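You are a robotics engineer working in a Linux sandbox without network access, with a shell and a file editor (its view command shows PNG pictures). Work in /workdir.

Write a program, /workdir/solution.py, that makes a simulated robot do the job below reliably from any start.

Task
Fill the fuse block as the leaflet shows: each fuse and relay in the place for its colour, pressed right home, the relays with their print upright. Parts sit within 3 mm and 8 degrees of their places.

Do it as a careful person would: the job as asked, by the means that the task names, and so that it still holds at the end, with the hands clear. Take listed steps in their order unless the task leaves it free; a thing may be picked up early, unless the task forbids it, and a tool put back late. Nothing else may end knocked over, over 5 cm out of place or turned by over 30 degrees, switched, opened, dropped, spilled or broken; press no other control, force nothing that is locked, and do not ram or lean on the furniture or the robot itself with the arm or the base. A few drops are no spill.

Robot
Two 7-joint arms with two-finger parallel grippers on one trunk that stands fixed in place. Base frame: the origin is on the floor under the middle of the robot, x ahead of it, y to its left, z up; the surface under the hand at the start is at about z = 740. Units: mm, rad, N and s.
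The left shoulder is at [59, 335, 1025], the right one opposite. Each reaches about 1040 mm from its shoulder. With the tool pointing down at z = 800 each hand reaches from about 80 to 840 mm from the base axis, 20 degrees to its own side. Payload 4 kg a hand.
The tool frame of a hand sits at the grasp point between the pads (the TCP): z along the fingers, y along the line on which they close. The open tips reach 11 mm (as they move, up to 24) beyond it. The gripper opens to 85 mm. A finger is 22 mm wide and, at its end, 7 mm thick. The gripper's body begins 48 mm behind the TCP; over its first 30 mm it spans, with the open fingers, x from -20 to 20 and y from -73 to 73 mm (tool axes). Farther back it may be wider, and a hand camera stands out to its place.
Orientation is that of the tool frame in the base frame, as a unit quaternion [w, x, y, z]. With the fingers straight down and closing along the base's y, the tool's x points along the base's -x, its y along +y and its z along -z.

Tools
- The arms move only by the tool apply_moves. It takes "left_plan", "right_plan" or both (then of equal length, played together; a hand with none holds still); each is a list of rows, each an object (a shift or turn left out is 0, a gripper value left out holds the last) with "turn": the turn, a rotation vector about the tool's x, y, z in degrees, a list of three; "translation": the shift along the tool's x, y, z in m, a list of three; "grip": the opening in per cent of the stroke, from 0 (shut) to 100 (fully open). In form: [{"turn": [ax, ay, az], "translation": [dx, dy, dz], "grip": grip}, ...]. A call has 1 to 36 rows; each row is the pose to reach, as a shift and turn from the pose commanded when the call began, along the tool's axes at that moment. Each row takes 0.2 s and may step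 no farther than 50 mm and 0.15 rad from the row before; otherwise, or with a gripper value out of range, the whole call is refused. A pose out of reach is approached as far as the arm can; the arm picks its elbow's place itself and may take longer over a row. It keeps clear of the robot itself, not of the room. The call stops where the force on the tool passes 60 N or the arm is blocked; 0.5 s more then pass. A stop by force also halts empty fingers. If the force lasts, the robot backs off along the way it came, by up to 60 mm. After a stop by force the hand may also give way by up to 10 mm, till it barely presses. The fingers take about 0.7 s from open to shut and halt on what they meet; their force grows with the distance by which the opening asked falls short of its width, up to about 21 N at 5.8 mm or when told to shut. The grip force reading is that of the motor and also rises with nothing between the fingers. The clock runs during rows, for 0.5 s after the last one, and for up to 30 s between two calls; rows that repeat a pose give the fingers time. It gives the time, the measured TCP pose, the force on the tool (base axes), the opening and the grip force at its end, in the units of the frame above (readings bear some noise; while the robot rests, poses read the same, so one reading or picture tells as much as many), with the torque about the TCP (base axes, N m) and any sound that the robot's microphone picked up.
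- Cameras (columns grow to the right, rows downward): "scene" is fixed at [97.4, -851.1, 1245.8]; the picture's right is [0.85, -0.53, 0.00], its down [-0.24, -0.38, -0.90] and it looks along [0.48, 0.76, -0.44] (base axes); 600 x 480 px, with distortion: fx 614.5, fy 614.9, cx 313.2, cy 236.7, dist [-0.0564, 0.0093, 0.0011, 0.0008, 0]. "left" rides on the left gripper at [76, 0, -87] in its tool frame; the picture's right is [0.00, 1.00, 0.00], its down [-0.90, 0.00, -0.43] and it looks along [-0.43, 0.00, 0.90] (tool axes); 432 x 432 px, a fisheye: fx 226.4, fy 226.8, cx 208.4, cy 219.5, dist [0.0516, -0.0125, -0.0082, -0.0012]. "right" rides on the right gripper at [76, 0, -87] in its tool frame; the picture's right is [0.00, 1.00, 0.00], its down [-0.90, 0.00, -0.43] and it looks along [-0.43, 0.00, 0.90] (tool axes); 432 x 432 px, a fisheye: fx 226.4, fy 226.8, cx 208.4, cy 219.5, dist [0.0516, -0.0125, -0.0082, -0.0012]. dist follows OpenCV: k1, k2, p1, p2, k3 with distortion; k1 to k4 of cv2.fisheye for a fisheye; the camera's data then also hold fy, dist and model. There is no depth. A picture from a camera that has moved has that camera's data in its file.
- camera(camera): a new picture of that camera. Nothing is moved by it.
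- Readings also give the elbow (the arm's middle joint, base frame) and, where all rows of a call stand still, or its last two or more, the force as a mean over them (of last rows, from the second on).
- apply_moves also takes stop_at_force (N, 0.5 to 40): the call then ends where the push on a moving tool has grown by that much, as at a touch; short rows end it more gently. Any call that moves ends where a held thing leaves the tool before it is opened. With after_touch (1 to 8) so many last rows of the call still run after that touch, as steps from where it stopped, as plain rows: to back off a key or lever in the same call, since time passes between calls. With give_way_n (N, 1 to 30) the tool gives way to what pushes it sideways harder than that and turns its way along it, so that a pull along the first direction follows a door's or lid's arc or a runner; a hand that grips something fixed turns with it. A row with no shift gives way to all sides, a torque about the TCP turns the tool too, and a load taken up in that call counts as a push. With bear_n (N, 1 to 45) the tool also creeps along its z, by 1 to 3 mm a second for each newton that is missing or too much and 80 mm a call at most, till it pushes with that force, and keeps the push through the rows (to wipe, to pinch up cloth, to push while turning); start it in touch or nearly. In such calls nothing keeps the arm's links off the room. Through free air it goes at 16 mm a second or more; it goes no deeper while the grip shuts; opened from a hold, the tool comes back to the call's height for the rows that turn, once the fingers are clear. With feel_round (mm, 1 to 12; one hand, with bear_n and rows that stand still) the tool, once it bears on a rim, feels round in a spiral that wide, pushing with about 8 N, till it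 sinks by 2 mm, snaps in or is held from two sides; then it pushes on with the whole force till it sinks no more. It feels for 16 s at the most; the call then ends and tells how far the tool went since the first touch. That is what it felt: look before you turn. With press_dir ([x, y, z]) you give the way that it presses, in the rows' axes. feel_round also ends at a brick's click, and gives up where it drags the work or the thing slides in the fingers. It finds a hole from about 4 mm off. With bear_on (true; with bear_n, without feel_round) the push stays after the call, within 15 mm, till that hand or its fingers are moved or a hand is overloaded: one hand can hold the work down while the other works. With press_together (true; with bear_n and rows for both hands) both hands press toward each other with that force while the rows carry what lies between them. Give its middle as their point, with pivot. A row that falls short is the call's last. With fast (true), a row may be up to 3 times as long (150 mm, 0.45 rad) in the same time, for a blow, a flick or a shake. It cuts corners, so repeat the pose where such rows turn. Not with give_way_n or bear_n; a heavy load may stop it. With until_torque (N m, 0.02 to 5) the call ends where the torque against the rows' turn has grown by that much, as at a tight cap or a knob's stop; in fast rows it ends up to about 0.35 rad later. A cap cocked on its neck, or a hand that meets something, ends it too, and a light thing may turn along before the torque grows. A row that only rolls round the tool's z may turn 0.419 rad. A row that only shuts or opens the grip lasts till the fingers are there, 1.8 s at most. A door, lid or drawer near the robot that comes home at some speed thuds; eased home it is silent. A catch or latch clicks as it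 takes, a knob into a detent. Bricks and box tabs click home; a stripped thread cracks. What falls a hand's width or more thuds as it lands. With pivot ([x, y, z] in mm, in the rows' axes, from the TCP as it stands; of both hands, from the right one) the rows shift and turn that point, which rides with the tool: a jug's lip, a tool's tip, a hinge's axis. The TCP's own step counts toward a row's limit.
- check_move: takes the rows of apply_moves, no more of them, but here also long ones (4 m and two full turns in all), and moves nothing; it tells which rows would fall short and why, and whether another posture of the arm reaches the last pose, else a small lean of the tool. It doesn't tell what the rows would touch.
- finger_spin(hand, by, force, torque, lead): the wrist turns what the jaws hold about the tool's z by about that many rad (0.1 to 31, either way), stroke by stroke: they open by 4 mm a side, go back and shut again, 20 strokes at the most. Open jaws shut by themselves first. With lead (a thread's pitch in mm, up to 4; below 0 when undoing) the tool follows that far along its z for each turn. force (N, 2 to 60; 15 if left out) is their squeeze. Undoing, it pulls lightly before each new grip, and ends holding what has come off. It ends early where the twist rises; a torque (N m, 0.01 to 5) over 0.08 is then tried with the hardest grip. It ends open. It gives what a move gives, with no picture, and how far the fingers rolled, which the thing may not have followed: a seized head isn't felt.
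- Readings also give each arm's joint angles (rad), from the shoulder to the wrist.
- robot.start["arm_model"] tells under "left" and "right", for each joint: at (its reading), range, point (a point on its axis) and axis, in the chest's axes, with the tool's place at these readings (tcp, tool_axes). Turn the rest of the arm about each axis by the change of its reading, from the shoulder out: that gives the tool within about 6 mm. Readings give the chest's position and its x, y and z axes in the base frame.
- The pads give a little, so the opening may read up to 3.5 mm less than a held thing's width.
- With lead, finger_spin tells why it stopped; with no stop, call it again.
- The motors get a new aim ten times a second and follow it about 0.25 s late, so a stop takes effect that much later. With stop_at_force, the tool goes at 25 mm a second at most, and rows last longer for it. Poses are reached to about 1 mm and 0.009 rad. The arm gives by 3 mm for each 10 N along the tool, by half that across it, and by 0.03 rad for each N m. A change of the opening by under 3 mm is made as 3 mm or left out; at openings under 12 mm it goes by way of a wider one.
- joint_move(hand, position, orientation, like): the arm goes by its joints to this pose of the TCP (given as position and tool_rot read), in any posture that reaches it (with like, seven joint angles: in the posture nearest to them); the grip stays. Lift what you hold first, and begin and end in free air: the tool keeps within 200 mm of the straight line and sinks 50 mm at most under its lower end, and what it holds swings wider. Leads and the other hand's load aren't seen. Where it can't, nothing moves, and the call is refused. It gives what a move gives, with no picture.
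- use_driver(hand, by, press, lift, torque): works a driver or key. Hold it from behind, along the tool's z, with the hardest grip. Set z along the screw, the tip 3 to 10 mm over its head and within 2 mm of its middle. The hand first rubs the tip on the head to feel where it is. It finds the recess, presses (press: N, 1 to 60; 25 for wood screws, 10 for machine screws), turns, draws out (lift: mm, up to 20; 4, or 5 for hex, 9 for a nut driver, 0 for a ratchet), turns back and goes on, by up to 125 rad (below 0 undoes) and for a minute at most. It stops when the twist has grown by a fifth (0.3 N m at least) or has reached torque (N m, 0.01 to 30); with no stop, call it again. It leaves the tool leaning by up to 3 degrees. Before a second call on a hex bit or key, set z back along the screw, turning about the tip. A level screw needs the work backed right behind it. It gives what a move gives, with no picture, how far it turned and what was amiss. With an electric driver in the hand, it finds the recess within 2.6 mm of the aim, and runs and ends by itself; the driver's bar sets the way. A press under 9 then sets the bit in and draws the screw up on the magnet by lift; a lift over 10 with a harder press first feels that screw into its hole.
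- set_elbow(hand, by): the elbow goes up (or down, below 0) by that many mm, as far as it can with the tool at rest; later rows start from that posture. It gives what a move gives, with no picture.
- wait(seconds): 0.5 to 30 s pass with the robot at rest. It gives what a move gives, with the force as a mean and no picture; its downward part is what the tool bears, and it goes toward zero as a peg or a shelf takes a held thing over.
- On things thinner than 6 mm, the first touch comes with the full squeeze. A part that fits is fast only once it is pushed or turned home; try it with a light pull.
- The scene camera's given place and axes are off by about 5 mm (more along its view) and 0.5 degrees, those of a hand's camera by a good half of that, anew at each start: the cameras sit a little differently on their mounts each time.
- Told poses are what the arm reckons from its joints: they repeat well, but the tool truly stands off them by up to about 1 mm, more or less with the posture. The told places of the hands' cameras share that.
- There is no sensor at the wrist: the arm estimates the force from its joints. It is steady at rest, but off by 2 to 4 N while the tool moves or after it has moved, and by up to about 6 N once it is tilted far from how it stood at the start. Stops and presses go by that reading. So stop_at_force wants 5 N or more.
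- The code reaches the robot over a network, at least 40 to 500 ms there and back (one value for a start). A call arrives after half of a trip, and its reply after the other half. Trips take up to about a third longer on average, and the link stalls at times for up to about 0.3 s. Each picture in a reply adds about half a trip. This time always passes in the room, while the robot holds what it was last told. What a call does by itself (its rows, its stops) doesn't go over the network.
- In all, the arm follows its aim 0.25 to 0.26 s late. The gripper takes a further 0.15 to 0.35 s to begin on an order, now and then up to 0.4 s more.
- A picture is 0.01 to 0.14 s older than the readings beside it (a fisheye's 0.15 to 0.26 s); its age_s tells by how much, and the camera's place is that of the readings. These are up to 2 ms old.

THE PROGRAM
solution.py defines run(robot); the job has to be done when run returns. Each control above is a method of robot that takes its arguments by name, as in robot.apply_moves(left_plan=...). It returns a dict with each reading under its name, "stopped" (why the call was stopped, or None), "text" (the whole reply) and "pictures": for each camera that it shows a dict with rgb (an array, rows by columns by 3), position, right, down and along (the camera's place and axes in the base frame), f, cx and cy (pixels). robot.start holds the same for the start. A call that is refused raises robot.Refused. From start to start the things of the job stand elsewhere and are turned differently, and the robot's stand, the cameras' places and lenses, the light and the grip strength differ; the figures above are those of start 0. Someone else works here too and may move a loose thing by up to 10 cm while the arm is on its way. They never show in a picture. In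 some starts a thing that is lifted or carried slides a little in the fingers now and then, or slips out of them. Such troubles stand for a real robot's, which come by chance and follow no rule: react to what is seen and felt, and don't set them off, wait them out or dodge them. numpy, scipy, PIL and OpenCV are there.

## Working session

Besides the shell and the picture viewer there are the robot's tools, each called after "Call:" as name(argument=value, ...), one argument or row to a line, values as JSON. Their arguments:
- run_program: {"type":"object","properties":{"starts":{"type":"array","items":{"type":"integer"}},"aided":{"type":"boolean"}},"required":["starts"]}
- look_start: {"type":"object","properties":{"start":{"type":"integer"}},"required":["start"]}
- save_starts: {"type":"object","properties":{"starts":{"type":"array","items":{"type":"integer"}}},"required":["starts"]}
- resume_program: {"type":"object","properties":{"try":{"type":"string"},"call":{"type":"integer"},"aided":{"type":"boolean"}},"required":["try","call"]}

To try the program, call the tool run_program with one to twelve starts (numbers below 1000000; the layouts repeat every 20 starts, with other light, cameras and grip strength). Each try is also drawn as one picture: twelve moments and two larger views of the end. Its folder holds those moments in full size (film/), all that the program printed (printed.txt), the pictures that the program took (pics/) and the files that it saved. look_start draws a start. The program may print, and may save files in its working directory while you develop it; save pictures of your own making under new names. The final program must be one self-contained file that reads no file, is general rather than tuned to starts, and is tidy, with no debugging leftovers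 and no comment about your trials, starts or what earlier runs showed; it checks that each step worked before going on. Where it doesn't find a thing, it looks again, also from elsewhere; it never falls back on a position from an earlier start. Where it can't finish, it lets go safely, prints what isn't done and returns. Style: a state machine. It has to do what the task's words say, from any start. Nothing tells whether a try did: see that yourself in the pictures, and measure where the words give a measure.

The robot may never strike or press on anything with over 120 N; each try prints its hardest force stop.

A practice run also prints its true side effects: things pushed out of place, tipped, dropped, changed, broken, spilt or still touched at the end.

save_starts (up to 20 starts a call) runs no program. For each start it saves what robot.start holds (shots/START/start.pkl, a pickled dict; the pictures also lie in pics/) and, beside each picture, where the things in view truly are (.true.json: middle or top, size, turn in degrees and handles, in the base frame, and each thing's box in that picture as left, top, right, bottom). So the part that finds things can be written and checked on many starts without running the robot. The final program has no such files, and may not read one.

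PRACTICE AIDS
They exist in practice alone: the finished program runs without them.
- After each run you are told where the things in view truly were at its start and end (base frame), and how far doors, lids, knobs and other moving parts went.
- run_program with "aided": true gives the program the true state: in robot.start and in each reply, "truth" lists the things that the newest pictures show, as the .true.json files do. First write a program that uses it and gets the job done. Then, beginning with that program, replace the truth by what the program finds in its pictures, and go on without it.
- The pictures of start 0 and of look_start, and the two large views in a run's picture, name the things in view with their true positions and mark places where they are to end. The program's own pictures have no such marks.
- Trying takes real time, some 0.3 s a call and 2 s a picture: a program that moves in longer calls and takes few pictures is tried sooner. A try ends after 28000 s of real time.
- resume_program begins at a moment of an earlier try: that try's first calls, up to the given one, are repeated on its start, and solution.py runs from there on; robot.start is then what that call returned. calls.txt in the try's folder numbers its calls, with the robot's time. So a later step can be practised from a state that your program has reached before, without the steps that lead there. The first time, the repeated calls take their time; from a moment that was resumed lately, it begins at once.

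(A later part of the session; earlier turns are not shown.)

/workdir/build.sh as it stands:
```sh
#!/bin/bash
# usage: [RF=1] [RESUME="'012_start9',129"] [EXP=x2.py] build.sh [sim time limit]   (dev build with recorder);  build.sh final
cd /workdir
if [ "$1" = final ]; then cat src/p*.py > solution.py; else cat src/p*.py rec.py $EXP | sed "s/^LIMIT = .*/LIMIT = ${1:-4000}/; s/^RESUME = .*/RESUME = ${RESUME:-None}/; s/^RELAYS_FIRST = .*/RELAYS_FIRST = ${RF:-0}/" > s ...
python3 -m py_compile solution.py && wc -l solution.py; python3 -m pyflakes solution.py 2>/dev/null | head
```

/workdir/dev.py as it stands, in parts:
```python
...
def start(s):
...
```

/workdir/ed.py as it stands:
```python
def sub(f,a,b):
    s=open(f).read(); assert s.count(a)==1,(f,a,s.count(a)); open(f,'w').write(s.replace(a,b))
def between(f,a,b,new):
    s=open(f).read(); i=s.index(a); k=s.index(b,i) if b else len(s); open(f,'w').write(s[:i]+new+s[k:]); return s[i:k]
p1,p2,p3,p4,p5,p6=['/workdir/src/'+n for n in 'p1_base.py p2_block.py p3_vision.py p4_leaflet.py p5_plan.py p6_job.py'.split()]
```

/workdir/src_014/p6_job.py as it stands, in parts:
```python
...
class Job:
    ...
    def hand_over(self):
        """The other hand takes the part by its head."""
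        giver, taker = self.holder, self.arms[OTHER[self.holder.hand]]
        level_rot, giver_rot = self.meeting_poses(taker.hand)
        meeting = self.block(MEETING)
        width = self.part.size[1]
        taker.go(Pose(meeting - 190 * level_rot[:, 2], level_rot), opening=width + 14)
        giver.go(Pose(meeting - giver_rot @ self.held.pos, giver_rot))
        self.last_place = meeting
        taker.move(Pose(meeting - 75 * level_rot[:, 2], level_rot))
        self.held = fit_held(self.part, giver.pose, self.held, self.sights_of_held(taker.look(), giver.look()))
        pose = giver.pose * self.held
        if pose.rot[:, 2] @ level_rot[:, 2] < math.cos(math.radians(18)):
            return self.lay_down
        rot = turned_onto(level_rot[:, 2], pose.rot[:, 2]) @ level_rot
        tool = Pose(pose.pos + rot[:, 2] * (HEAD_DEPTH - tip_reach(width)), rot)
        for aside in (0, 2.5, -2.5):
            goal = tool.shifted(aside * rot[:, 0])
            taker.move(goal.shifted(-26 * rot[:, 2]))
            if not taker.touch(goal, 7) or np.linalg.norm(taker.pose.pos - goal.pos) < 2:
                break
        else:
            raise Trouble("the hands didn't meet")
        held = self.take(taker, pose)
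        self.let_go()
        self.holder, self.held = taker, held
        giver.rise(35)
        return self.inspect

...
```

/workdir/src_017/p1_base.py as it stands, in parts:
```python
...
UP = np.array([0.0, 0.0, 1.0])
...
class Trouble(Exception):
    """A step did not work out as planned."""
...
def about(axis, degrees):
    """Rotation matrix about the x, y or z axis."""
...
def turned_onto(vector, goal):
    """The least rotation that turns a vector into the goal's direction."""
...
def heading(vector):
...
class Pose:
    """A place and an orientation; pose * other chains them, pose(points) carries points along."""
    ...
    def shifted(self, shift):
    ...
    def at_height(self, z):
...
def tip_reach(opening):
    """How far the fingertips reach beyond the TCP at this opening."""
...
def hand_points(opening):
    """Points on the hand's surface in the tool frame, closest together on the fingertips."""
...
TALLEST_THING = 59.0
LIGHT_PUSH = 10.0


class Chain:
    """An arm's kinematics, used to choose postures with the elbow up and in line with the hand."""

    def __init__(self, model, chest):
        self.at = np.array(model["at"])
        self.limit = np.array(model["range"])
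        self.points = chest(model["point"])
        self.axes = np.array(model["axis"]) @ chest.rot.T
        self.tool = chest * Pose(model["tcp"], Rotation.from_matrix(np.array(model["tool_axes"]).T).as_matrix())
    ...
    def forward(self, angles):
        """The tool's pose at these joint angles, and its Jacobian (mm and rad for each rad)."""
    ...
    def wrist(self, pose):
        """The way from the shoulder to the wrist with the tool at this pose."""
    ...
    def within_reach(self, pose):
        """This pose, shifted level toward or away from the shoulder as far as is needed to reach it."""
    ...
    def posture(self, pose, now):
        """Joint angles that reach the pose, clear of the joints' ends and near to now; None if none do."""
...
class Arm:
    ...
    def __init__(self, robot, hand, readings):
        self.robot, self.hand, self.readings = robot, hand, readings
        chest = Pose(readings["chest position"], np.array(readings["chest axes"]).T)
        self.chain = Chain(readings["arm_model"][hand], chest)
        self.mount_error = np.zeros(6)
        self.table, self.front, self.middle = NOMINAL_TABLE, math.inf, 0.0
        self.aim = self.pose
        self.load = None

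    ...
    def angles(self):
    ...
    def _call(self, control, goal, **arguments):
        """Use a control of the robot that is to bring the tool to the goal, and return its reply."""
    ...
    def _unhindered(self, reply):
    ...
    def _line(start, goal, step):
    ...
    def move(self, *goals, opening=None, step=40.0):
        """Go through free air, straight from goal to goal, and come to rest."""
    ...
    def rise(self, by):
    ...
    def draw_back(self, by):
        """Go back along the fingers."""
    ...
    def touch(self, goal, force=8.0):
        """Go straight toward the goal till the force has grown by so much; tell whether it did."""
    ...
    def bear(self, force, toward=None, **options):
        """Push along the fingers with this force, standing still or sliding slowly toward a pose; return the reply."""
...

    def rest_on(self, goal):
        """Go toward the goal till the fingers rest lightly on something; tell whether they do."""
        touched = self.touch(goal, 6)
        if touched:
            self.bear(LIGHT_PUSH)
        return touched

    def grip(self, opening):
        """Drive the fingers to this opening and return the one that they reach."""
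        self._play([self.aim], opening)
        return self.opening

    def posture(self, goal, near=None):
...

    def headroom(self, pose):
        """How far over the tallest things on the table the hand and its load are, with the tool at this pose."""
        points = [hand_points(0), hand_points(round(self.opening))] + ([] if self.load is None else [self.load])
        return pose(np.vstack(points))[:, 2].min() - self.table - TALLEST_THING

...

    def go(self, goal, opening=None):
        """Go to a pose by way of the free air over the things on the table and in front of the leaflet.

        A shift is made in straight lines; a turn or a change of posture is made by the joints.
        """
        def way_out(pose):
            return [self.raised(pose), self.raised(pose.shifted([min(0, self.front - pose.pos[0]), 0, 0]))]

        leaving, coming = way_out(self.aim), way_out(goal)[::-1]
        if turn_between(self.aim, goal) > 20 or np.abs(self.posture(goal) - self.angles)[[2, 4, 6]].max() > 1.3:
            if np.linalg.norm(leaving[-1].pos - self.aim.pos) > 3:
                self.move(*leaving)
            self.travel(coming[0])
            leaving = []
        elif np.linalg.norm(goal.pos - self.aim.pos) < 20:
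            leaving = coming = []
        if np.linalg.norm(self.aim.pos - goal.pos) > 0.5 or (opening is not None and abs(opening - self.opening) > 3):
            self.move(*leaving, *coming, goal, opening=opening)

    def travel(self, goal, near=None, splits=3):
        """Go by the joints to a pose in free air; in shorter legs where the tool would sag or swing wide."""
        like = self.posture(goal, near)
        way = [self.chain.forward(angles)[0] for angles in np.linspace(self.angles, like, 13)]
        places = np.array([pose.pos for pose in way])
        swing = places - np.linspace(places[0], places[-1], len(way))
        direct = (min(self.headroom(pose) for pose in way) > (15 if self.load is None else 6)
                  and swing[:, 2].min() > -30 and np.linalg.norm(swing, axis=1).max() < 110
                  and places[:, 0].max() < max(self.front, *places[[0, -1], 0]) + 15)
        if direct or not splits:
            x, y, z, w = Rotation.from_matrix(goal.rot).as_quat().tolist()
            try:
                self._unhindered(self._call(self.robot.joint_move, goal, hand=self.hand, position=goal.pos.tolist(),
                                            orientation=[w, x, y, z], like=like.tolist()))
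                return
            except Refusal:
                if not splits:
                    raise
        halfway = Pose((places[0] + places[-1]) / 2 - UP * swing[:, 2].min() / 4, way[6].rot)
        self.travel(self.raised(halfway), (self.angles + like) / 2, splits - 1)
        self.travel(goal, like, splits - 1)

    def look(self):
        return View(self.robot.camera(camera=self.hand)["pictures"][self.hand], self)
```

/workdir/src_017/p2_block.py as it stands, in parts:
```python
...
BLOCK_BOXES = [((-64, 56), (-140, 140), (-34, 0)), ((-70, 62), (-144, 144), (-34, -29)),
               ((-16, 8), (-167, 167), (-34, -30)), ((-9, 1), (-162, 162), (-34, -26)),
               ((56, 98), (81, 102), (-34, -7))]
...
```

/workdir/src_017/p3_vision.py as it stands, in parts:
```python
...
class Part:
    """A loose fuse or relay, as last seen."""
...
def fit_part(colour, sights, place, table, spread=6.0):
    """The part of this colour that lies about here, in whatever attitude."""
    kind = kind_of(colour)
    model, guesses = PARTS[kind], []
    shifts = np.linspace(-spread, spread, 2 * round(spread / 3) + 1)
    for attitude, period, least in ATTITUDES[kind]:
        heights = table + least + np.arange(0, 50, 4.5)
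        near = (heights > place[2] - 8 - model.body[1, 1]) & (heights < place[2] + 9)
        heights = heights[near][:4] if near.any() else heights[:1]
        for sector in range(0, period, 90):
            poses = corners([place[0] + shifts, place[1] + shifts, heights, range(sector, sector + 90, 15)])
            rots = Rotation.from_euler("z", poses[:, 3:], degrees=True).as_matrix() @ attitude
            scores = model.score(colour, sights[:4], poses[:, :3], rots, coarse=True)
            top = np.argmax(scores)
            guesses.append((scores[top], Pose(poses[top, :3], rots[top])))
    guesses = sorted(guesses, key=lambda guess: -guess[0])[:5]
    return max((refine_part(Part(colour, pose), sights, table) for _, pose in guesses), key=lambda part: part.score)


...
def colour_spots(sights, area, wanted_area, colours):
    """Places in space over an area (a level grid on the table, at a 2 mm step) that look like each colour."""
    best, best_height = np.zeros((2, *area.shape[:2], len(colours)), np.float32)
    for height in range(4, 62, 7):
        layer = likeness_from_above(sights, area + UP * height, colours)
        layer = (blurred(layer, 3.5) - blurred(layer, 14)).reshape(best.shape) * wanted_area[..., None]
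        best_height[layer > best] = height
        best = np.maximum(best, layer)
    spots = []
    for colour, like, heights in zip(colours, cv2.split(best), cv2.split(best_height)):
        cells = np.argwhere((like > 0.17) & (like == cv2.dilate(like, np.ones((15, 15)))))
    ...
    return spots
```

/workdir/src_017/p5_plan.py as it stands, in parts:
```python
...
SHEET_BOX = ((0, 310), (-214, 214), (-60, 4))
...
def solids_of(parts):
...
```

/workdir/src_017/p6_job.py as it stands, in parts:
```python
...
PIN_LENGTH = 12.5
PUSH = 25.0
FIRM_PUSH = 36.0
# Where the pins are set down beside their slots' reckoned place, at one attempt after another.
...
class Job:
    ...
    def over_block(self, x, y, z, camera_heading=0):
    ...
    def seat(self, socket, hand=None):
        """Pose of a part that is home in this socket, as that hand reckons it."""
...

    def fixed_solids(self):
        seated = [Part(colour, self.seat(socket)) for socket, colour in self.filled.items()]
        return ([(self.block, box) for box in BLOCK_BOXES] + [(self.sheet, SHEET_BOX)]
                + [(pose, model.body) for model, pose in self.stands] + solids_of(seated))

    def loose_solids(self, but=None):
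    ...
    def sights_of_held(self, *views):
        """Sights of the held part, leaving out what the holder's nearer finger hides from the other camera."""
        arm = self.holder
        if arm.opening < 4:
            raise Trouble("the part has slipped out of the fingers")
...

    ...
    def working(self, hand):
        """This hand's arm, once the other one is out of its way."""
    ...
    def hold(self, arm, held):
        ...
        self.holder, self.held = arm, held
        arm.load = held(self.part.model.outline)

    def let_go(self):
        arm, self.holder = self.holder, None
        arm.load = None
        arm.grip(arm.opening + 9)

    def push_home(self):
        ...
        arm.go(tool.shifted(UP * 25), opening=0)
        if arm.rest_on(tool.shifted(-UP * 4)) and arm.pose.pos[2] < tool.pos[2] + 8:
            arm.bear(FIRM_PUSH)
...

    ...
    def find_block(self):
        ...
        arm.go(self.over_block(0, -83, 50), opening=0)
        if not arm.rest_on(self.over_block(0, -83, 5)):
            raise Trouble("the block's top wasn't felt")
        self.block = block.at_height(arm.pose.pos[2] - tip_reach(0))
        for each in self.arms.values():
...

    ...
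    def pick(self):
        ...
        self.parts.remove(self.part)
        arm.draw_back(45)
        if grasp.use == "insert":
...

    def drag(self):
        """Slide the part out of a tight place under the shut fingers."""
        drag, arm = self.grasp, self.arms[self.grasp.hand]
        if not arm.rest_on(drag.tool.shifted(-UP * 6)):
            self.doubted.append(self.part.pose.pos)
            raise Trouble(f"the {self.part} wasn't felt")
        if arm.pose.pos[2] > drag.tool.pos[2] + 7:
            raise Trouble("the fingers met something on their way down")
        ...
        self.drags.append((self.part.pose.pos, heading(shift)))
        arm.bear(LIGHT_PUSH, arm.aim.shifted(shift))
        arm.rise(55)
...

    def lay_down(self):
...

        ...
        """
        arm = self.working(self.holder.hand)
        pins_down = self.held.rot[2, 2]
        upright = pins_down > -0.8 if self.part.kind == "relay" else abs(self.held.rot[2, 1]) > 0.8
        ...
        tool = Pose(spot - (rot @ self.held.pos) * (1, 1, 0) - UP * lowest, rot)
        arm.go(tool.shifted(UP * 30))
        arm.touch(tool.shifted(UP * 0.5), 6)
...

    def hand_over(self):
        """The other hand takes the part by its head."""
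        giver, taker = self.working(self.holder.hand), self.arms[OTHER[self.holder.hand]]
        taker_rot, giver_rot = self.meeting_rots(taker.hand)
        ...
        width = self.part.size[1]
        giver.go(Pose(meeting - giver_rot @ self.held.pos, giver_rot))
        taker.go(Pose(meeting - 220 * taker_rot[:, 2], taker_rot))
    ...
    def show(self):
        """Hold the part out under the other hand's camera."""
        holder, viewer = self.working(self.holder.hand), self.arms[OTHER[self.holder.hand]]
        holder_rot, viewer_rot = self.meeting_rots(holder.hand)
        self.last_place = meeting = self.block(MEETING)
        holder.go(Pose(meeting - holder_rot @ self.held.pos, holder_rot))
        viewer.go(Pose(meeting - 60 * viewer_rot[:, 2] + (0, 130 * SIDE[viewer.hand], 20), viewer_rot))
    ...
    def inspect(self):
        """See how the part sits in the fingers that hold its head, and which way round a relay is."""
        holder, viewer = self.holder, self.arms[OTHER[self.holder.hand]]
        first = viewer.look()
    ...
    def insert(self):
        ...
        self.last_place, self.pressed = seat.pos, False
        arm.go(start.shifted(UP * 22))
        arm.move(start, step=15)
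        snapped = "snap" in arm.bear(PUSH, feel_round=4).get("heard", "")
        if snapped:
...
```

```bash
cd /workdir; export OMP_NUM_THREADS=1 OPENBLAS_NUM_THREADS=1; cat > e.py <<'E'
from ed import *
between(p1,'    def rest_on(self, goal):','    def grip(self, opening):','''    def feel_down(self, goal):
        """The tool's height where the fingers meet something on their way to the goal; None if they meet nothing.

        The hand may spring back from a touch, so the lower of two counts.
        """
        return min((self.pose.pos[2] for _ in range(2) if self.touch(goal, 6)), default=None)

''')
sub(p1,'LIGHT_PUSH = 10.0\n','CARRY_ROOM = 10.0\n')
sub(p1,'''class Chain:''','''class Ground:
    """How high things stand at each place on the table, with a margin around them.

    It is nowhere lower than a lying relay, since loose parts may have been moved.
    """

    def __init__(self, solids, table):
        heights = np.full((300, 500), table + 28, np.float32)
        for points in sorted((pose(corners(box)) for pose, box in solids), key=lambda points: points[:, 2].max()):
            cv2.fillConvexPoly(heights, cv2.convexHull(self._cells(points)), max(points[:, 2].max(), table + 28))
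        self.heights = cv2.dilate(heights, np.ones((7, 7)))

    @staticmethod
    def _cells(points):
        return np.round(points[:, 1::-1] / 4 + (250, 0)).clip(0, (499, 299)).astype(np.int32)

    def room(self, points):
        """Least height of these points over the ground."""
        columns, rows = self._cells(points).T
        return (points[:, 2] - self.heights[rows, columns]).min()


class Chain:''')
between(p1,'    def headroom(self, pose):','    def go(self, goal, opening=None):','''    def outline(self, pose):
        """Points of the hand and its load, with the tool at this pose."""
        return pose(np.vstack([hand_points(0), hand_points(round(self.opening)), *self.load]))

    def headroom(self, pose):
        """How far over the tallest things on the table the hand is, with the tool at this pose."""
        return self.outline(pose)[:, 2].min() - self.table - TALLEST_THING

    def raised(self, pose):
        """This pose, raised into free air."""
        return self.chain.within_reach(pose.shifted(UP * max(0, 37 - self.headroom(pose))))

''')
between(p1,'    def travel(self, goal, near=None, splits=3):','    def look(self):','''    def _joint_way(self, like):
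        """The poses that the tool passes when the joints go straight to these angles."""
        return [self.chain.forward(angles)[0] for angles in np.linspace(self.angles, like, 13)]

    def _by_joints(self, goal, like):
        x, y, z, w = Rotation.from_matrix(goal.rot).as_quat().tolist()
        self._unhindered(self._call(self.robot.joint_move, goal, hand=self.hand, position=goal.pos.tolist(),
                                    orientation=[w, x, y, z], like=like.tolist()))

    def travel(self, goal, near=None, splits=3):
        """Go by the joints to a pose in free air; in shorter legs where the tool would sag or swing wide."""
        like = self.posture(goal, near)
        way = self._joint_way(like)
        places = np.array([pose.pos for pose in way])
        swing = places - np.linspace(places[0], places[-1], len(way))
        direct = (min(self.headroom(pose) for pose in way) > 15
                  and swing[:, 2].min() > -30 and np.linalg.norm(swing, axis=1).max() < 110
                  and places[:, 0].max() < max(self.front, *places[[0, -1], 0]) + 15)
        if direct or not splits:
            try:
                self._by_joints(goal, like)
                return
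            except Refusal:
                if not splits:
                    raise
        halfway = Pose((places[0] + places[-1]) / 2 - UP * swing[:, 2].min() / 4, way[6].rot)
        self.travel(self.raised(halfway), (self.angles + like) / 2, splits - 1)
        self.travel(goal, like, splits - 1)

    def _skimming(self, ground, *goals):
        """Poses from here by way of the goals, each as low as the ground and a gentle slope allow."""
        poses = [self.aim] + [pose for start, goal in zip((self.aim, *goals), goals) for pose in self._line(start, goal, 20)]
        least = np.array([pose.pos[2] - ground.room(self.outline(pose)) + CARRY_ROOM for pose in poses])
        apart = np.abs(np.subtract.outer(range(len(poses)), range(len(poses))))
        heights = (least - 10 * (apart - 1).clip(0)).max(1)
        return [self.chain.within_reach(pose.at_height(z)) for pose, z in zip(poses, heights)]

    def carry(self, goal, ground):
        """Bring the load to a pose low over the ground, so that it can't fall far.

        It crosses the table with the fingers down. A large turn is made first, away from the edge and the leaflet.
        """
        first, last = (Pose(pose.pos, turned_onto(pose.rot[:, 2], -UP) @ pose.rot) for pose in (self.aim, goal))
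        first.pos[0] = np.clip(first.pos[0], self.front - 160, self.front)
        like = self.posture(last)
        if abs(like[6] - self.posture(first)[6]) > 0.8:
            self.move(*self._skimming(ground, first), step=24)
            swing = heading(self.chain.wrist(last)) - heading(self.chain.wrist(first))
            first = Pose(self.aim.pos, about("z", -swing) @ last.rot)
            like = self.posture(first, like)
            lack = CARRY_ROOM - min(ground.room(self.outline(pose)) for pose in self._joint_way(like))
            if lack > 3:
                self.rise(lack)
            self._by_joints(Pose(self.aim.pos, first.rot), like)
        self.move(*self._skimming(ground, first, last, goal), goal, step=24)

''')
sub(p1,'''        self.aim = self.pose
        self.load = None''','''        self.aim = self.pose
        self.load = []''')
sub(p6,'arm.load = held(self.part.model.outline)','arm.load = list(held(self.part.model.outline))')
sub(p6,'arm.load = None','arm.load = []')
sub(p6,'''        if arm.rest_on(tool.shifted(-UP * 4)) and arm.pose.pos[2] < tool.pos[2] + 8:''','''        felt = arm.feel_down(tool.shifted(-UP * 4))
        if felt and felt < tool.pos[2] + 8:''')
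sub(p6,'''        if not arm.rest_on(self.over_block(0, -83, 5)):
            raise Trouble("the block's top wasn't felt")
        self.block = block.at_height(arm.pose.pos[2] - tip_reach(0))''','''        felt = arm.feel_down(self.over_block(0, -83, 5))
        if not felt:
            raise Trouble("the block's top wasn't felt")
        self.block = block.at_height(felt - tip_reach(0))''')
sub(p6,'''        if not arm.rest_on(drag.tool.shifted(-UP * 6)):''','''        felt = arm.feel_down(drag.tool.shifted(-UP * 6))
        if not felt:''')
sub(p6,'if arm.pose.pos[2] > drag.tool.pos[2] + 7:','if felt > drag.tool.pos[2] + 7:')
sub(p6,'arm.bear(LIGHT_PUSH,','arm.bear(DRAG_PUSH,')
sub(p6,'PUSH = 25.0\nFIRM','DRAG_PUSH = 10.0\nPUSH = 25.0\nFIRM')
sub(p6,'''    def fixed_solids(self):
        seated = [Part(colour, self.seat(socket)) for socket, colour in self.filled.items()]
        return ([(self.block, box) for box in BLOCK_BOXES] + [(self.sheet, SHEET_BOX)]
                + [(pose, model.body) for model, pose in self.stands] + solids_of(seated))
''','''    def low_solids(self):
        """The block with what is in it, and the stands."""
        seated = [Part(colour, self.seat(socket)) for socket, colour in self.filled.items()]
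        return ([(self.block, box) for box in BLOCK_BOXES] + solids_of(seated)
                + [(pose, model.body) for model, pose in self.stands])

    def fixed_solids(self):
        return self.low_solids() + [(self.sheet, SHEET_BOX)]
''')
sub(p6,'''    def let_go(self):''','''    def carry(self, tool):
        """Bring the hand that holds the part to this pose."""
        self.working(self.holder.hand).carry(tool, Ground(self.low_solids() + self.loose_solids(), self.table))

    def let_go(self):''')
sub(p6,'arm.draw_back(45)','arm.draw_back(25)')
sub(p6,'''        arm = self.working(self.holder.hand)
        pins_down''','''        arm = self.holder
        pins_down''')
sub(p6,'arm.go(tool.shifted(UP * 30))','self.carry(tool.shifted(UP * 30))')
sub(p6,'giver, taker = self.working(self.holder.hand), self.arms','giver, taker = self.holder, self.arms')
sub(p6,'giver.go(Pose(meeting - giver_rot','self.carry(Pose(meeting - giver_rot')
sub(p6,'holder, viewer = self.working(self.holder.hand), self.arms','holder, viewer = self.holder, self.arms')
sub(p6,'holder.go(Pose(meeting - holder_rot','self.carry(Pose(meeting - holder_rot')
sub(p6,'''        arm = self.working(self.holder.hand)
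        if self.part.kind == "fuse" and''','''        arm = self.holder
        if self.part.kind == "fuse" and''')
sub(p6,'''        arm.go(start.shifted(UP * 22))
        arm.move(start, step=15)
''','''        self.carry(start.shifted(UP * 6))
        arm.move(start)
''')
sub(p3,'np.arange(0, 50, 4.5)','np.arange(0, 62, 4.5)')
sub(p3,'for height in range(4, 62, 7):','for height in range(4, 76, 7):')
E
python3 e.py; ./build.sh 900; python3 - <<'E'
from dev import *
d,arms,V=start(0); print(arms['left'].chain.limit.T, arms['left'].chain.wrist_length)
E
cat mock.py | head -70
```

```text
1980 solution.py
[[-3.05 -2.2  -3.05  0.03 -3.05 -2.04 -3.05]
 [ 3.05  2.2   3.05  2.53  3.05  2.04  3.05]] 309.50025848135505
import dev
from dev import *
from t12 import job_of
class Fake:
    class Refused(Exception): pass
    def __init__(s,j): s.j=j; s.t=0; s.joint=0; s.worst=collections.defaultdict(lambda:-1e9); s.state=''
    def mark(s,k,v):
        if v>s.worst[k]: s.worst[k]=v; s.worst[k+'@']=s.state
    def watch(s,a,q):
        j=s.j; tool,_=a.chain.forward(q); o=j.arms[OTHER[a.hand]]
        P=tool(hand_points(round(a.opening)))
        s.mark('sheet',-float(clearance(P,[(j.sheet,SHEET_BOX)])))
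        if os.environ.get('W') and clearance(P,[(j.sheet,SHEET_BOX)])<6:
            D=box_distance(j.sheet.local(P),SHEET_BOX); print(s.state,j.grasp.use,j.block.local(tool.pos),round(heading(tool.rot[:,0])),round(a.opening),'pt',tool.local(P[D.argmin()]),j.sheet.local(P[D.argmin()]),D.min().round(1),'part',j.block.local(j.part.pose.pos))
        if s.state not in('pick','drag','insert','press','lay_down','approach'):
            Q=P if a.load is None else np.vstack([P,tool(a.load)])
            s.mark('fixed',-float(clearance(Q,j.fixed_solids()+j.loose_solids())))
        if s.state not in('hand_over','inspect'): s.mark('other',-float(min(box_distance(o.pose.local(P),b).min() for b in HAND_BOXES+finger_boxes(o.opening))))
        if a.hand=='left': s.mark('wristy',float(j.block.local(tool.pos-309*tool.rot[:,2])[1]))
        s.mark('q3',abs(q[2])); s.mark('q4',q[3]); s.mark('q6',abs(q[5])); s.mark('q7',abs(q[6]))
    def reply(s,a,q,pose,op):
        x,y,z,w=Rotation.from_matrix(pose.rot).as_quat(); h=a.hand
        return {h+'_position':pose.pos,h+'_tool_rot':[w,x,y,z],h+'_joint angles':q,h+'_opening':op,'stopped':None,'heard':'snap'}
    def apply_moves(s,left_plan=None,right_plan=None,**kw):
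        a=s.j.arms['left' if left_plan else 'right']; q=a.angles; op=a.opening
        for row in left_plan or right_plan:
            goal=a.aim*Pose(np.array(row['translation'])*1000,from_rotvec(np.radians(row['turn'])))
            for _ in range(4):
                t,J=a.chain.forward(q); W=np.array([1,1,1,300,300,300.]); e=np.r_[goal.pos-t.pos,to_rotvec(goal.rot@t.rot.T)]*W; J=J*W[:,None]
                q=q+J.T@np.linalg.solve(J@J.T+25*np.eye(6),e)
            s.mark('miss',np.linalg.norm(a.chain.forward(q)[0].pos-goal.pos)); s.watch(a,q); s.t+=.2
            if 'grip' in row:
                op=row['grip']*.85
                if op==0 and s.state in('pick','hand_over'): op=s.j.part.size[1] if s.state=='hand_over' or abs(s.j.part.pose.rot[:,1]@goal.rot[:,1])>.7 else s.j.part.size[0]
        s.t+=.7; r=s.reply(a,q,goal,op)
        if s.state=='drag' and 'stop_at_force' in kw: r['stopped']='measured'
        if 'feel_round' in kw: r=s.reply(a,q,goal.shifted(-UP*16.5),op); r['stopped']='measured'
        return r
    def joint_move(s,hand,position,orientation,like):
        a=s.j.arms[hand]; w,x,y,z=orientation
        for q in np.linspace(a.angles,like,15): s.watch(a,q)
        s.t+=1.5+np.abs(a.angles-like).max()/.35; s.joint+=1
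        return s.reply(a,np.array(like),Pose(position,Rotation.from_quat([x,y,z,w]).as_matrix()),a.opening)
dev.confirm_part=lambda p,*a:p; dev.fit_held=lambda p,t,h,s:h; dev.is_seated=lambda *a:True
rng=np.random.default_rng(0); dev.find_roll=lambda *a:90*int(rng.integers(4))
Arm.look=lambda s:None; Job.sight=lambda s,v:None; Job.sights_of_held=lambda s,*v:None
def prepared(n):
    j=job_of(n); f=Fake(j); j.blocks={h:j.block for h in HANDS}
    for a in j.arms.values(): a.robot=f; a.front,a.middle,a.table=j.block.pos[0]+45,j.block.pos[1],740
    return j,f
if __name__=='__main__':
  for n in map(int,sys.argv[1:]):
    j,f=prepared(n); st=j.choose; t0=time.time(); c=collections.Counter()
    try:
        while st:
            f.state=st.__name__; c[f.state]+=1
            if f.state=='check_all': break
            if f.state in('search','survey'): print('  ',f.state,j.part); break
            if os.environ.get('V'): print(f.state,j.part,j.part and j.block.local(j.part.pose.pos),j.part and j.part.pins,j.grasp and j.grasp[:3],j.socket)
            if sum(c.values())>200: print('LOOP',n); break
            st=st()
        j.finish()
    except Trouble as e: print('TROUBLE',f.state,e)
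    print(n,'sim',round(f.t),'joint',f.joint,'cpu',round(time.time()-t0),' '.join(f"{k}={v:.1f}@{f.worst[k+'@'][:4]}" for k,v in list(f.worst.items()) if k[-1]!='@'),flush=True)
```

```bash
cd /workdir; export OMP_NUM_THREADS=1 OPENBLAS_NUM_THREADS=1; sed -i 's/Q=P if a.load is None else np.vstack(\[P,tool(a.load)\])/Q=P if not a.load else np.vstack([P,tool(a.load)])/' mock.py; sed -i "s/        s.mark('q3',abs(q\[2\]))/        if a.load: s.H.append(tool(np.mean(a.load,0))[2]-740)\n        s.mark('q3',abs(q[2]))/; s/s.state=''$/s.state=''; s.H=[]/; s/print(n,'sim'/print(n,'H',np.percentile(f.H,[25,50,75,90,100]).round(),'sim'/" mock.py; (timeout 280 python3 mock.py 0 1 2 3 5 6 7 8 9 > v/a.txt 2>&1 & timeout 280 python3 mock.py 10 11 12 13 14 15 16 17 18 19 > v/b.txt 2>&1; wait); cat v/a.txt v/b.txt | cut -c1-230
```

```text
done: every socket is filled
0 H [44. 50. 53. 63. 83.] sim 974 joint 62 cpu 29 sheet=-4.7@hand other=-18.2@inse q3=0.9@inse q4=2.3@pick q6=1.4@appr q7=2.6@appr wristy=564.5@inse miss=0.0@inse fixed=-4.7@hand
done: every socket is filled
1 H [42. 49. 52. 65. 83.] sim 864 joint 54 cpu 26 sheet=-17.1@inse other=-16.2@inse q3=1.0@inse q4=2.4@appr q6=1.5@appr q7=2.8@appr wristy=564.5@inse miss=0.0@inse fixed=-10.0@hand
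done: every socket is filled
2 H [45. 49. 55. 67. 84.] sim 774 joint 46 cpu 27 sheet=-14.6@appr other=-14.7@show q3=1.1@appr q4=2.4@pick q6=1.5@appr q7=2.8@appr wristy=564.5@inse miss=0.0@inse fixed=-10.0@hand
done: every socket is filled
3 H [42. 49. 52. 56. 83.] sim 1059 joint 73 cpu 25 sheet=-6.5@pick other=-20.2@inse q3=0.9@inse q4=2.4@appr q6=1.4@appr q7=3.2@appr wristy=564.5@inse miss=0.0@inse fixed=-10.2@hand
done: every socket is filled
5 H [43. 49. 53. 59. 83.] sim 1087 joint 79 cpu 30 sheet=-9.9@pick other=-14.3@show q3=1.3@appr q4=2.5@appr q6=1.5@appr q7=2.8@appr wristy=564.5@inse miss=0.0@inse fixed=-10.0@hand
done: every socket is filled
6 H [42. 49. 53. 68. 84.] sim 1016 joint 70 cpu 35 sheet=-4.4@pick other=-14.7@show q3=1.1@show q4=2.5@appr q6=1.4@appr q7=2.8@lay_ wristy=564.5@inse miss=0.0@inse fixed=-10.0@hand
done: every socket is filled
7 H [43. 49. 52. 58. 83.] sim 917 joint 50 cpu 21 sheet=-14.1@hand other=-14.7@show q3=1.1@show q4=2.2@appr q6=1.5@appr q7=2.9@appr wristy=564.5@inse miss=0.0@appr fixed=-10.0@hand
done: every socket is filled
8 H [42. 49. 52. 57. 83.] sim 1012 joint 63 cpu 45 sheet=-9.3@appr other=-14.3@show q3=1.0@inse q4=2.3@appr q6=1.5@appr q7=2.8@inse wristy=564.5@inse miss=0.0@inse fixed=-11.1@hand
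done: every socket is filled
9 H [42. 49. 54. 57. 83.] sim 832 joint 42 cpu 24 sheet=-13.6@pick other=-14.3@show q3=1.0@show q4=2.1@pick q6=1.7@appr q7=2.8@appr miss=0.0@appr fixed=-10.0@hand wristy=564.5@inse
done: every socket is filled
10 H [45. 50. 54. 67. 83.] sim 852 joint 50 cpu 23 sheet=-1.6@pick other=-14.3@show q3=1.1@appr q4=2.2@appr q6=1.6@appr q7=2.9@appr wristy=564.5@inse miss=0.0@appr fixed=-9.8@hand
done: every socket is filled
11 H [42. 49. 54. 67. 85.] sim 897 joint 61 cpu 24 sheet=-5.6@drag other=-17.8@inse q3=1.1@appr q4=2.5@appr q6=1.5@appr q7=2.8@appr wristy=564.5@inse miss=0.0@appr fixed=-10.0@hand
done: every socket is filled
12 H [44. 50. 54. 67. 79.] sim 907 joint 51 cpu 32 sheet=-5.3@pick other=-14.7@show q3=1.0@appr q4=2.2@appr q6=1.5@appr q7=2.8@appr wristy=564.5@inse miss=0.0@appr fixed=-10.0@hand
done: every socket is filled
13 H [42. 49. 52. 57. 83.] sim 1078 joint 58 cpu 31 miss=0.0@appr sheet=-8.6@pick other=-14.1@inse q3=0.8@inse q4=2.2@appr q6=1.5@appr q7=2.8@appr fixed=-10.2@hand wristy=564.5@inse
done: every socket is filled
14 H [42. 49. 53. 58. 79.] sim 1044 joint 72 cpu 42 miss=0.0@inse sheet=-4.7@pick other=-16.1@inse q3=1.1@inse q4=2.5@appr q6=1.5@appr q7=3.2@appr wristy=564.5@inse fixed=-10.0@hand
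done: every socket is filled
15 H [42. 49. 52. 59. 83.] sim 1153 joint 94 cpu 33 sheet=-4.1@appr other=-13.9@inse q3=1.0@inse q4=2.5@pick q6=1.5@appr q7=2.8@appr wristy=564.5@inse miss=0.0@inse fixed=-10.0@hand
done: every socket is filled
16 H [43. 49. 53. 57. 83.] sim 816 joint 50 cpu 38 sheet=-23.3@inse other=-14.3@show q3=1.2@appr q4=2.3@pick q6=1.8@appr q7=2.8@appr wristy=564.5@inse miss=0.0@inse fixed=-10.2@hand
done: every socket is filled
17 H [42. 49. 53. 67. 83.] sim 929 joint 56 cpu 29 sheet=-18.1@inse other=-18.5@inse q3=1.3@appr q4=2.4@pick q6=1.7@appr q7=3.2@appr wristy=564.5@inse miss=0.0@inse fixed=-10.0@hand
```

```bash
cd /workdir; RF=1 ./build.sh 800
```

```text
1980 solution.py
```

Call:
run_program(
  starts=[29,34,24,25],
  aided=true,
)

```text
start 29: the program ran to its end; ended at 802 s after 384 calls; force stops 0; side effects: fb fuse9 is still touched; picture: runs/018_start29/film.png
truly, at the start (base frame, mm): orange fuse middle [625.0, 320.0, 765.0], turned 96.0 degrees; yellow fuse middle [447.0, 262.0, 744.0], turned 81.0 degrees; red fuse middle [701.0, 327.0, 744.0], turned -74.0 degrees; green fuse middle [458.0, 305.0, 744.0], turned -117.0 degrees; blue fuse middle [633.0, 520.0, 744.0], turned -177.0 degrees; green fuse middle [629.0, 284.0, 765.0], turned 96.0 degrees; blue fuse middle [444.0, 376.0, 744.0], turned -74.0 degrees; yellow fuse middle [448.0, 104.0, 744.0], turned 49.0 degrees; orange fuse middle [541.0, 301.0, 765.0], turned 92.0 degrees; red fuse middle [631.0, 449.0, 744.0], turned 90.0 degrees; grey relay middle [579.0, -347.0, 754.0], turned 65.0 degrees; white relay middle [436.0, -99.0, 754.0], turned -150.0 degrees; white relay middle [670.0, -264.0, 768.0], turned -33.0 degrees; grey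 relay middle [653.0, -145.0, 757.0], turned 15.0 degrees; fuse stand middle [540.0, 337.0, 750.0], turned -88.0 degrees; relay stand middle [500.0, -133.0, 750.0], turned -71.0 degrees
truly, at the end (base frame, mm): orange fuse middle [600.0, 55.0, 778.0], turned 90.0 degrees; yellow fuse middle [600.0, 86.0, 778.0], turned 90.0 degrees; red fuse middle [701.0, 327.0, 744.0], turned -74.0 degrees; green fuse middle [658.0, 55.0, 778.0], turned -90.0 degrees; blue fuse middle [633.0, 520.0, 744.0], turned -177.0 degrees; green fuse middle [600.0, 148.0, 778.0], turned 90.0 degrees; blue fuse middle [444.0, 376.0, 744.0], turned -74.0 degrees; yellow fuse middle [658.0, 117.0, 778.0], turned -90.0 degrees; orange fuse middle [658.0, 148.0, 778.0], turned 90.0 degrees; red fuse middle [630.0, 449.0, 769.0], turned 90.0 degrees; grey relay middle [600.0, -80.0, 782.0], turned 90.0 degrees; white relay middle [600.0, -26.0, 782.0], turned 90.0 degrees; white relay middle [658.0, -80.0, 782.0], turned 90.0 degrees; grey relay middle [658.0, -26.0, 782.0], turned 90.0 degrees; fuse stand middle [625.0, 320.0, 750.0], turned -84.0 degrees; fuse stand middle [540.0, 337.0, 750.0], turned -88.0 degrees
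to fill: 6 grey, 12 grey, 5 white, 13 white, 2 yellow, 8 yellow, 0 green, 10 green, 3 orange, 7 orange, 4 red, 9 red, 1 blue, 11 blue
calls 384 sim 802.0 real 911 cpu 48

start 34: the program ran to its end; ended at 806 s after 390 calls; force stops 1, the hardest at 60 N; side effects: none; picture: runs/018_start34/film.png
truly, at the start (base frame, mm): orange fuse middle [490.0, 380.0, 765.0], turned 90.0 degrees; yellow fuse middle [323.0, 359.0, 744.0], turned 73.0 degrees; red fuse middle [307.0, 118.0, 744.0], turned -68.0 degrees; green fuse middle [390.0, 452.0, 765.0], turned 90.0 degrees; blue fuse middle [540.0, 453.0, 744.0], turned -104.0 degrees; green fuse middle [490.0, 260.0, 747.0], turned 87.0 degrees; blue fuse middle [286.0, 423.0, 744.0], turned -114.0 degrees; yellow fuse middle [300.0, 307.0, 744.0], turned 56.0 degrees; orange fuse middle [335.0, 193.0, 744.0], turned -138.0 degrees; red fuse middle [537.0, 355.0, 744.0], turned -101.0 degrees; grey relay middle [343.0, -232.0, 754.0], turned -124.0 degrees; white relay middle [305.0, -159.0, 754.0], turned 10.0 degrees; white relay middle [459.0, -306.0, 754.0], turned -50.0 degrees; grey relay middle [533.0, -105.0, 758.0], turned 66.0 degrees; relay stand middle [399.0, -177.0, 750.0], turned -94.0 degrees; fuse stand middle [490.0, 380.0, 750.0], turned -90.0 degrees
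truly, at the end (base frame, mm): orange fuse middle [489.0, 385.0, 765.0], turned 88.0 degrees; yellow fuse middle [450.0, 136.0, 778.0], turned 90.0 degrees; red fuse middle [307.0, 118.0, 744.0], turned -68.0 degrees; green fuse middle [450.0, 198.0, 778.0], turned 90.0 degrees; blue fuse middle [540.0, 453.0, 744.0], turned -104.0 degrees; green fuse middle [441.0, 279.0, 744.0], turned -173.0 degrees; blue fuse middle [286.0, 423.0, 744.0], turned -114.0 degrees; yellow fuse middle [508.0, 167.0, 778.0], turned 90.0 degrees; orange fuse middle [335.0, 193.0, 744.0], turned -138.0 degrees; red fuse middle [537.0, 355.0, 744.0], turned -101.0 degrees; grey relay middle [508.0, 24.0, 782.0], turned 90.0 degrees; white relay middle [450.0, 24.0, 782.0], turned 90.0 degrees; white relay middle [508.0, -30.0, 782.0], turned 90.0 degrees; grey relay middle [450.0, -30.0, 782.0], turned 90.0 degrees; fuse stand middle [489.0, 385.0, 750.0], turned -92.0 degrees; fuse stand middle [390.0, 380.0, 750.0], turned -90.0 degrees
to fill: 6 grey, 12 grey, 5 white, 13 white, 2 yellow, 8 yellow, 0 green, 10 green, 3 orange, 7 orange, 4 red, 9 red, 1 blue, 11 blue
approach: the green fuse isn't where it was
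approach: the green fuse isn't where it was
calls 390 sim 806.0 real 923 cpu 63

start 24: the program ran to its end; ended at 815 s after 421 calls; force stops 0; side effects: none; picture: runs/018_start24/film.png
truly, at the start (base frame, mm): orange fuse middle [590.0, 180.0, 765.0], turned 90.0 degrees; yellow fuse middle [404.0, 145.0, 744.0], turned -58.0 degrees; red fuse middle [551.0, 50.0, 747.0], turned 140.0 degrees; green fuse middle [403.0, 252.0, 744.0], turned 124.0 degrees; blue fuse middle [611.0, 326.0, 744.0], turned 5.0 degrees; green fuse middle [543.0, 140.0, 744.0], turned -102.0 degrees; blue fuse middle [448.0, 183.0, 744.0], turned 82.0 degrees; yellow fuse middle [440.0, -58.0, 744.0], turned -16.0 degrees; orange fuse middle [404.0, 74.0, 744.0], turned -101.0 degrees; red fuse middle [543.0, 183.0, 744.0], turned -171.0 degrees; grey relay middle [444.0, -429.0, 754.0], turned -88.0 degrees; white relay middle [445.0, -302.0, 754.0], turned 146.0 degrees; white relay middle [550.0, -497.0, 754.0], turned 173.0 degrees; grey relay middle [729.0, -413.0, 754.0], turned -167.0 degrees; fuse stand middle [490.0, 180.0, 750.0], turned -90.0 degrees; relay stand middle [490.0, -405.0, 750.0], turned -90.0 degrees
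truly, at the end (base frame, mm): orange fuse middle [590.0, 180.0, 765.0], turned 90.0 degrees; yellow fuse middle [417.0, 30.0, 744.0], turned 10.0 degrees; red fuse middle [551.0, 50.0, 747.0], turned 140.0 degrees; green fuse middle [403.0, 252.0, 744.0], turned 124.0 degrees; blue fuse middle [611.0, 326.0, 744.0], turned 5.0 degrees; green fuse middle [543.0, 140.0, 744.0], turned -102.0 degrees; blue fuse middle [448.0, 183.0, 744.0], turned 82.0 degrees; yellow fuse middle [550.0, -64.0, 778.0], turned -90.0 degrees; orange fuse middle [392.0, 71.0, 744.0], turned -110.0 degrees; red fuse middle [543.0, 183.0, 744.0], turned -171.0 degrees; grey relay middle [608.0, -176.0, 782.0], turned 90.0 degrees; white relay middle [550.0, -176.0, 782.0], turned 90.0 degrees; white relay middle [608.0, -230.0, 782.0], turned 90.0 degrees; grey relay middle [550.0, -230.0, 781.0], turned 90.0 degrees; fuse stand middle [490.0, 180.0, 750.0], turned -90.0 degrees; relay stand middle [490.0, -405.0, 750.0], turned -90.0 degrees
to fill: 6 grey, 12 grey, 5 white, 13 white, 2 yellow, 8 yellow, 0 green, 10 green, 3 orange, 7 orange, 4 red, 9 red, 1 blue, 11 blue
pick: the fingers shut to 0.0 mm on the grey relay
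hand_over: the part has slipped out of the fingers
hand_over: the part has slipped out of the fingers
calls 421 sim 814.8 real 936 cpu 68

start 25: the program ran to its end; ended at 824 s after 402 calls; force stops 1, the hardest at 60 N; side effects: fb fuse3 is still touched; picture: runs/018_start25/film.png
truly, at the start (base frame, mm): orange fuse middle [602.0, 295.0, 744.0], turned 174.0 degrees; yellow fuse middle [308.0, 203.0, 744.0], turned 96.0 degrees; red fuse middle [535.0, 166.0, 744.0], turned 146.0 degrees; green fuse middle [293.0, 347.0, 744.0], turned -115.0 degrees; blue fuse middle [436.0, 353.0, 744.0], turned -154.0 degrees; green fuse middle [590.0, 231.0, 744.0], turned -159.0 degrees; blue fuse middle [376.0, 138.0, 744.0], turned 72.0 degrees; yellow fuse middle [408.0, 169.0, 744.0], turned -15.0 degrees; orange fuse middle [434.0, 230.0, 744.0], turned -178.0 degrees; red fuse middle [646.0, 348.0, 744.0], turned 106.0 degrees; grey relay middle [450.0, -421.0, 754.0], turned 135.0 degrees; white relay middle [315.0, -268.0, 768.0], turned 87.0 degrees; white relay middle [576.0, -302.0, 754.0], turned -74.0 degrees; grey relay middle [505.0, -218.0, 754.0], turned 87.0 degrees; fuse stand middle [490.0, 280.0, 750.0], turned -90.0 degrees; fuse stand middle [390.0, 280.0, 750.0], turned -90.0 degrees
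truly, at the end (base frame, mm): orange fuse middle [602.0, 295.0, 744.0], turned 174.0 degrees; yellow fuse middle [450.0, 36.0, 778.0], turned 90.0 degrees; green fuse middle [363.0, -15.0, 800.0], turned 90.0 degrees; blue fuse middle [436.0, 353.0, 744.0], turned -154.0 degrees; green fuse middle [450.0, 98.0, 778.0], turned 90.0 degrees; blue fuse middle [376.0, 138.0, 744.0], turned 72.0 degrees; yellow fuse middle [508.0, 67.0, 778.0], turned -90.0 degrees; orange fuse middle [434.0, 230.0, 744.0], turned -178.0 degrees; red fuse middle [646.0, 348.0, 744.0], turned 106.0 degrees; grey relay middle [508.0, -76.0, 782.0], turned 90.0 degrees; white relay middle [450.0, -76.0, 781.0], turned 90.0 degrees; white relay middle [508.0, -130.0, 782.0], turned 90.0 degrees; grey relay middle [450.0, -130.0, 782.0], turned 90.0 degrees; relay stand middle [313.0, -300.0, 750.0], turned -93.0 degrees; fuse stand middle [390.0, 280.0, 750.0], turned -90.0 degrees; relay stand middle [490.0, -305.0, 750.0], turned -90.0 degrees
to fill: 6 grey, 12 grey, 5 white, 13 white, 2 yellow, 8 yellow, 0 green, 10 green, 3 orange, 7 orange, 4 red, 9 red, 1 blue, 11 blue
insert: the part has slipped out of the fingers
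calls 402 sim 823.8 real 972 cpu 55
```

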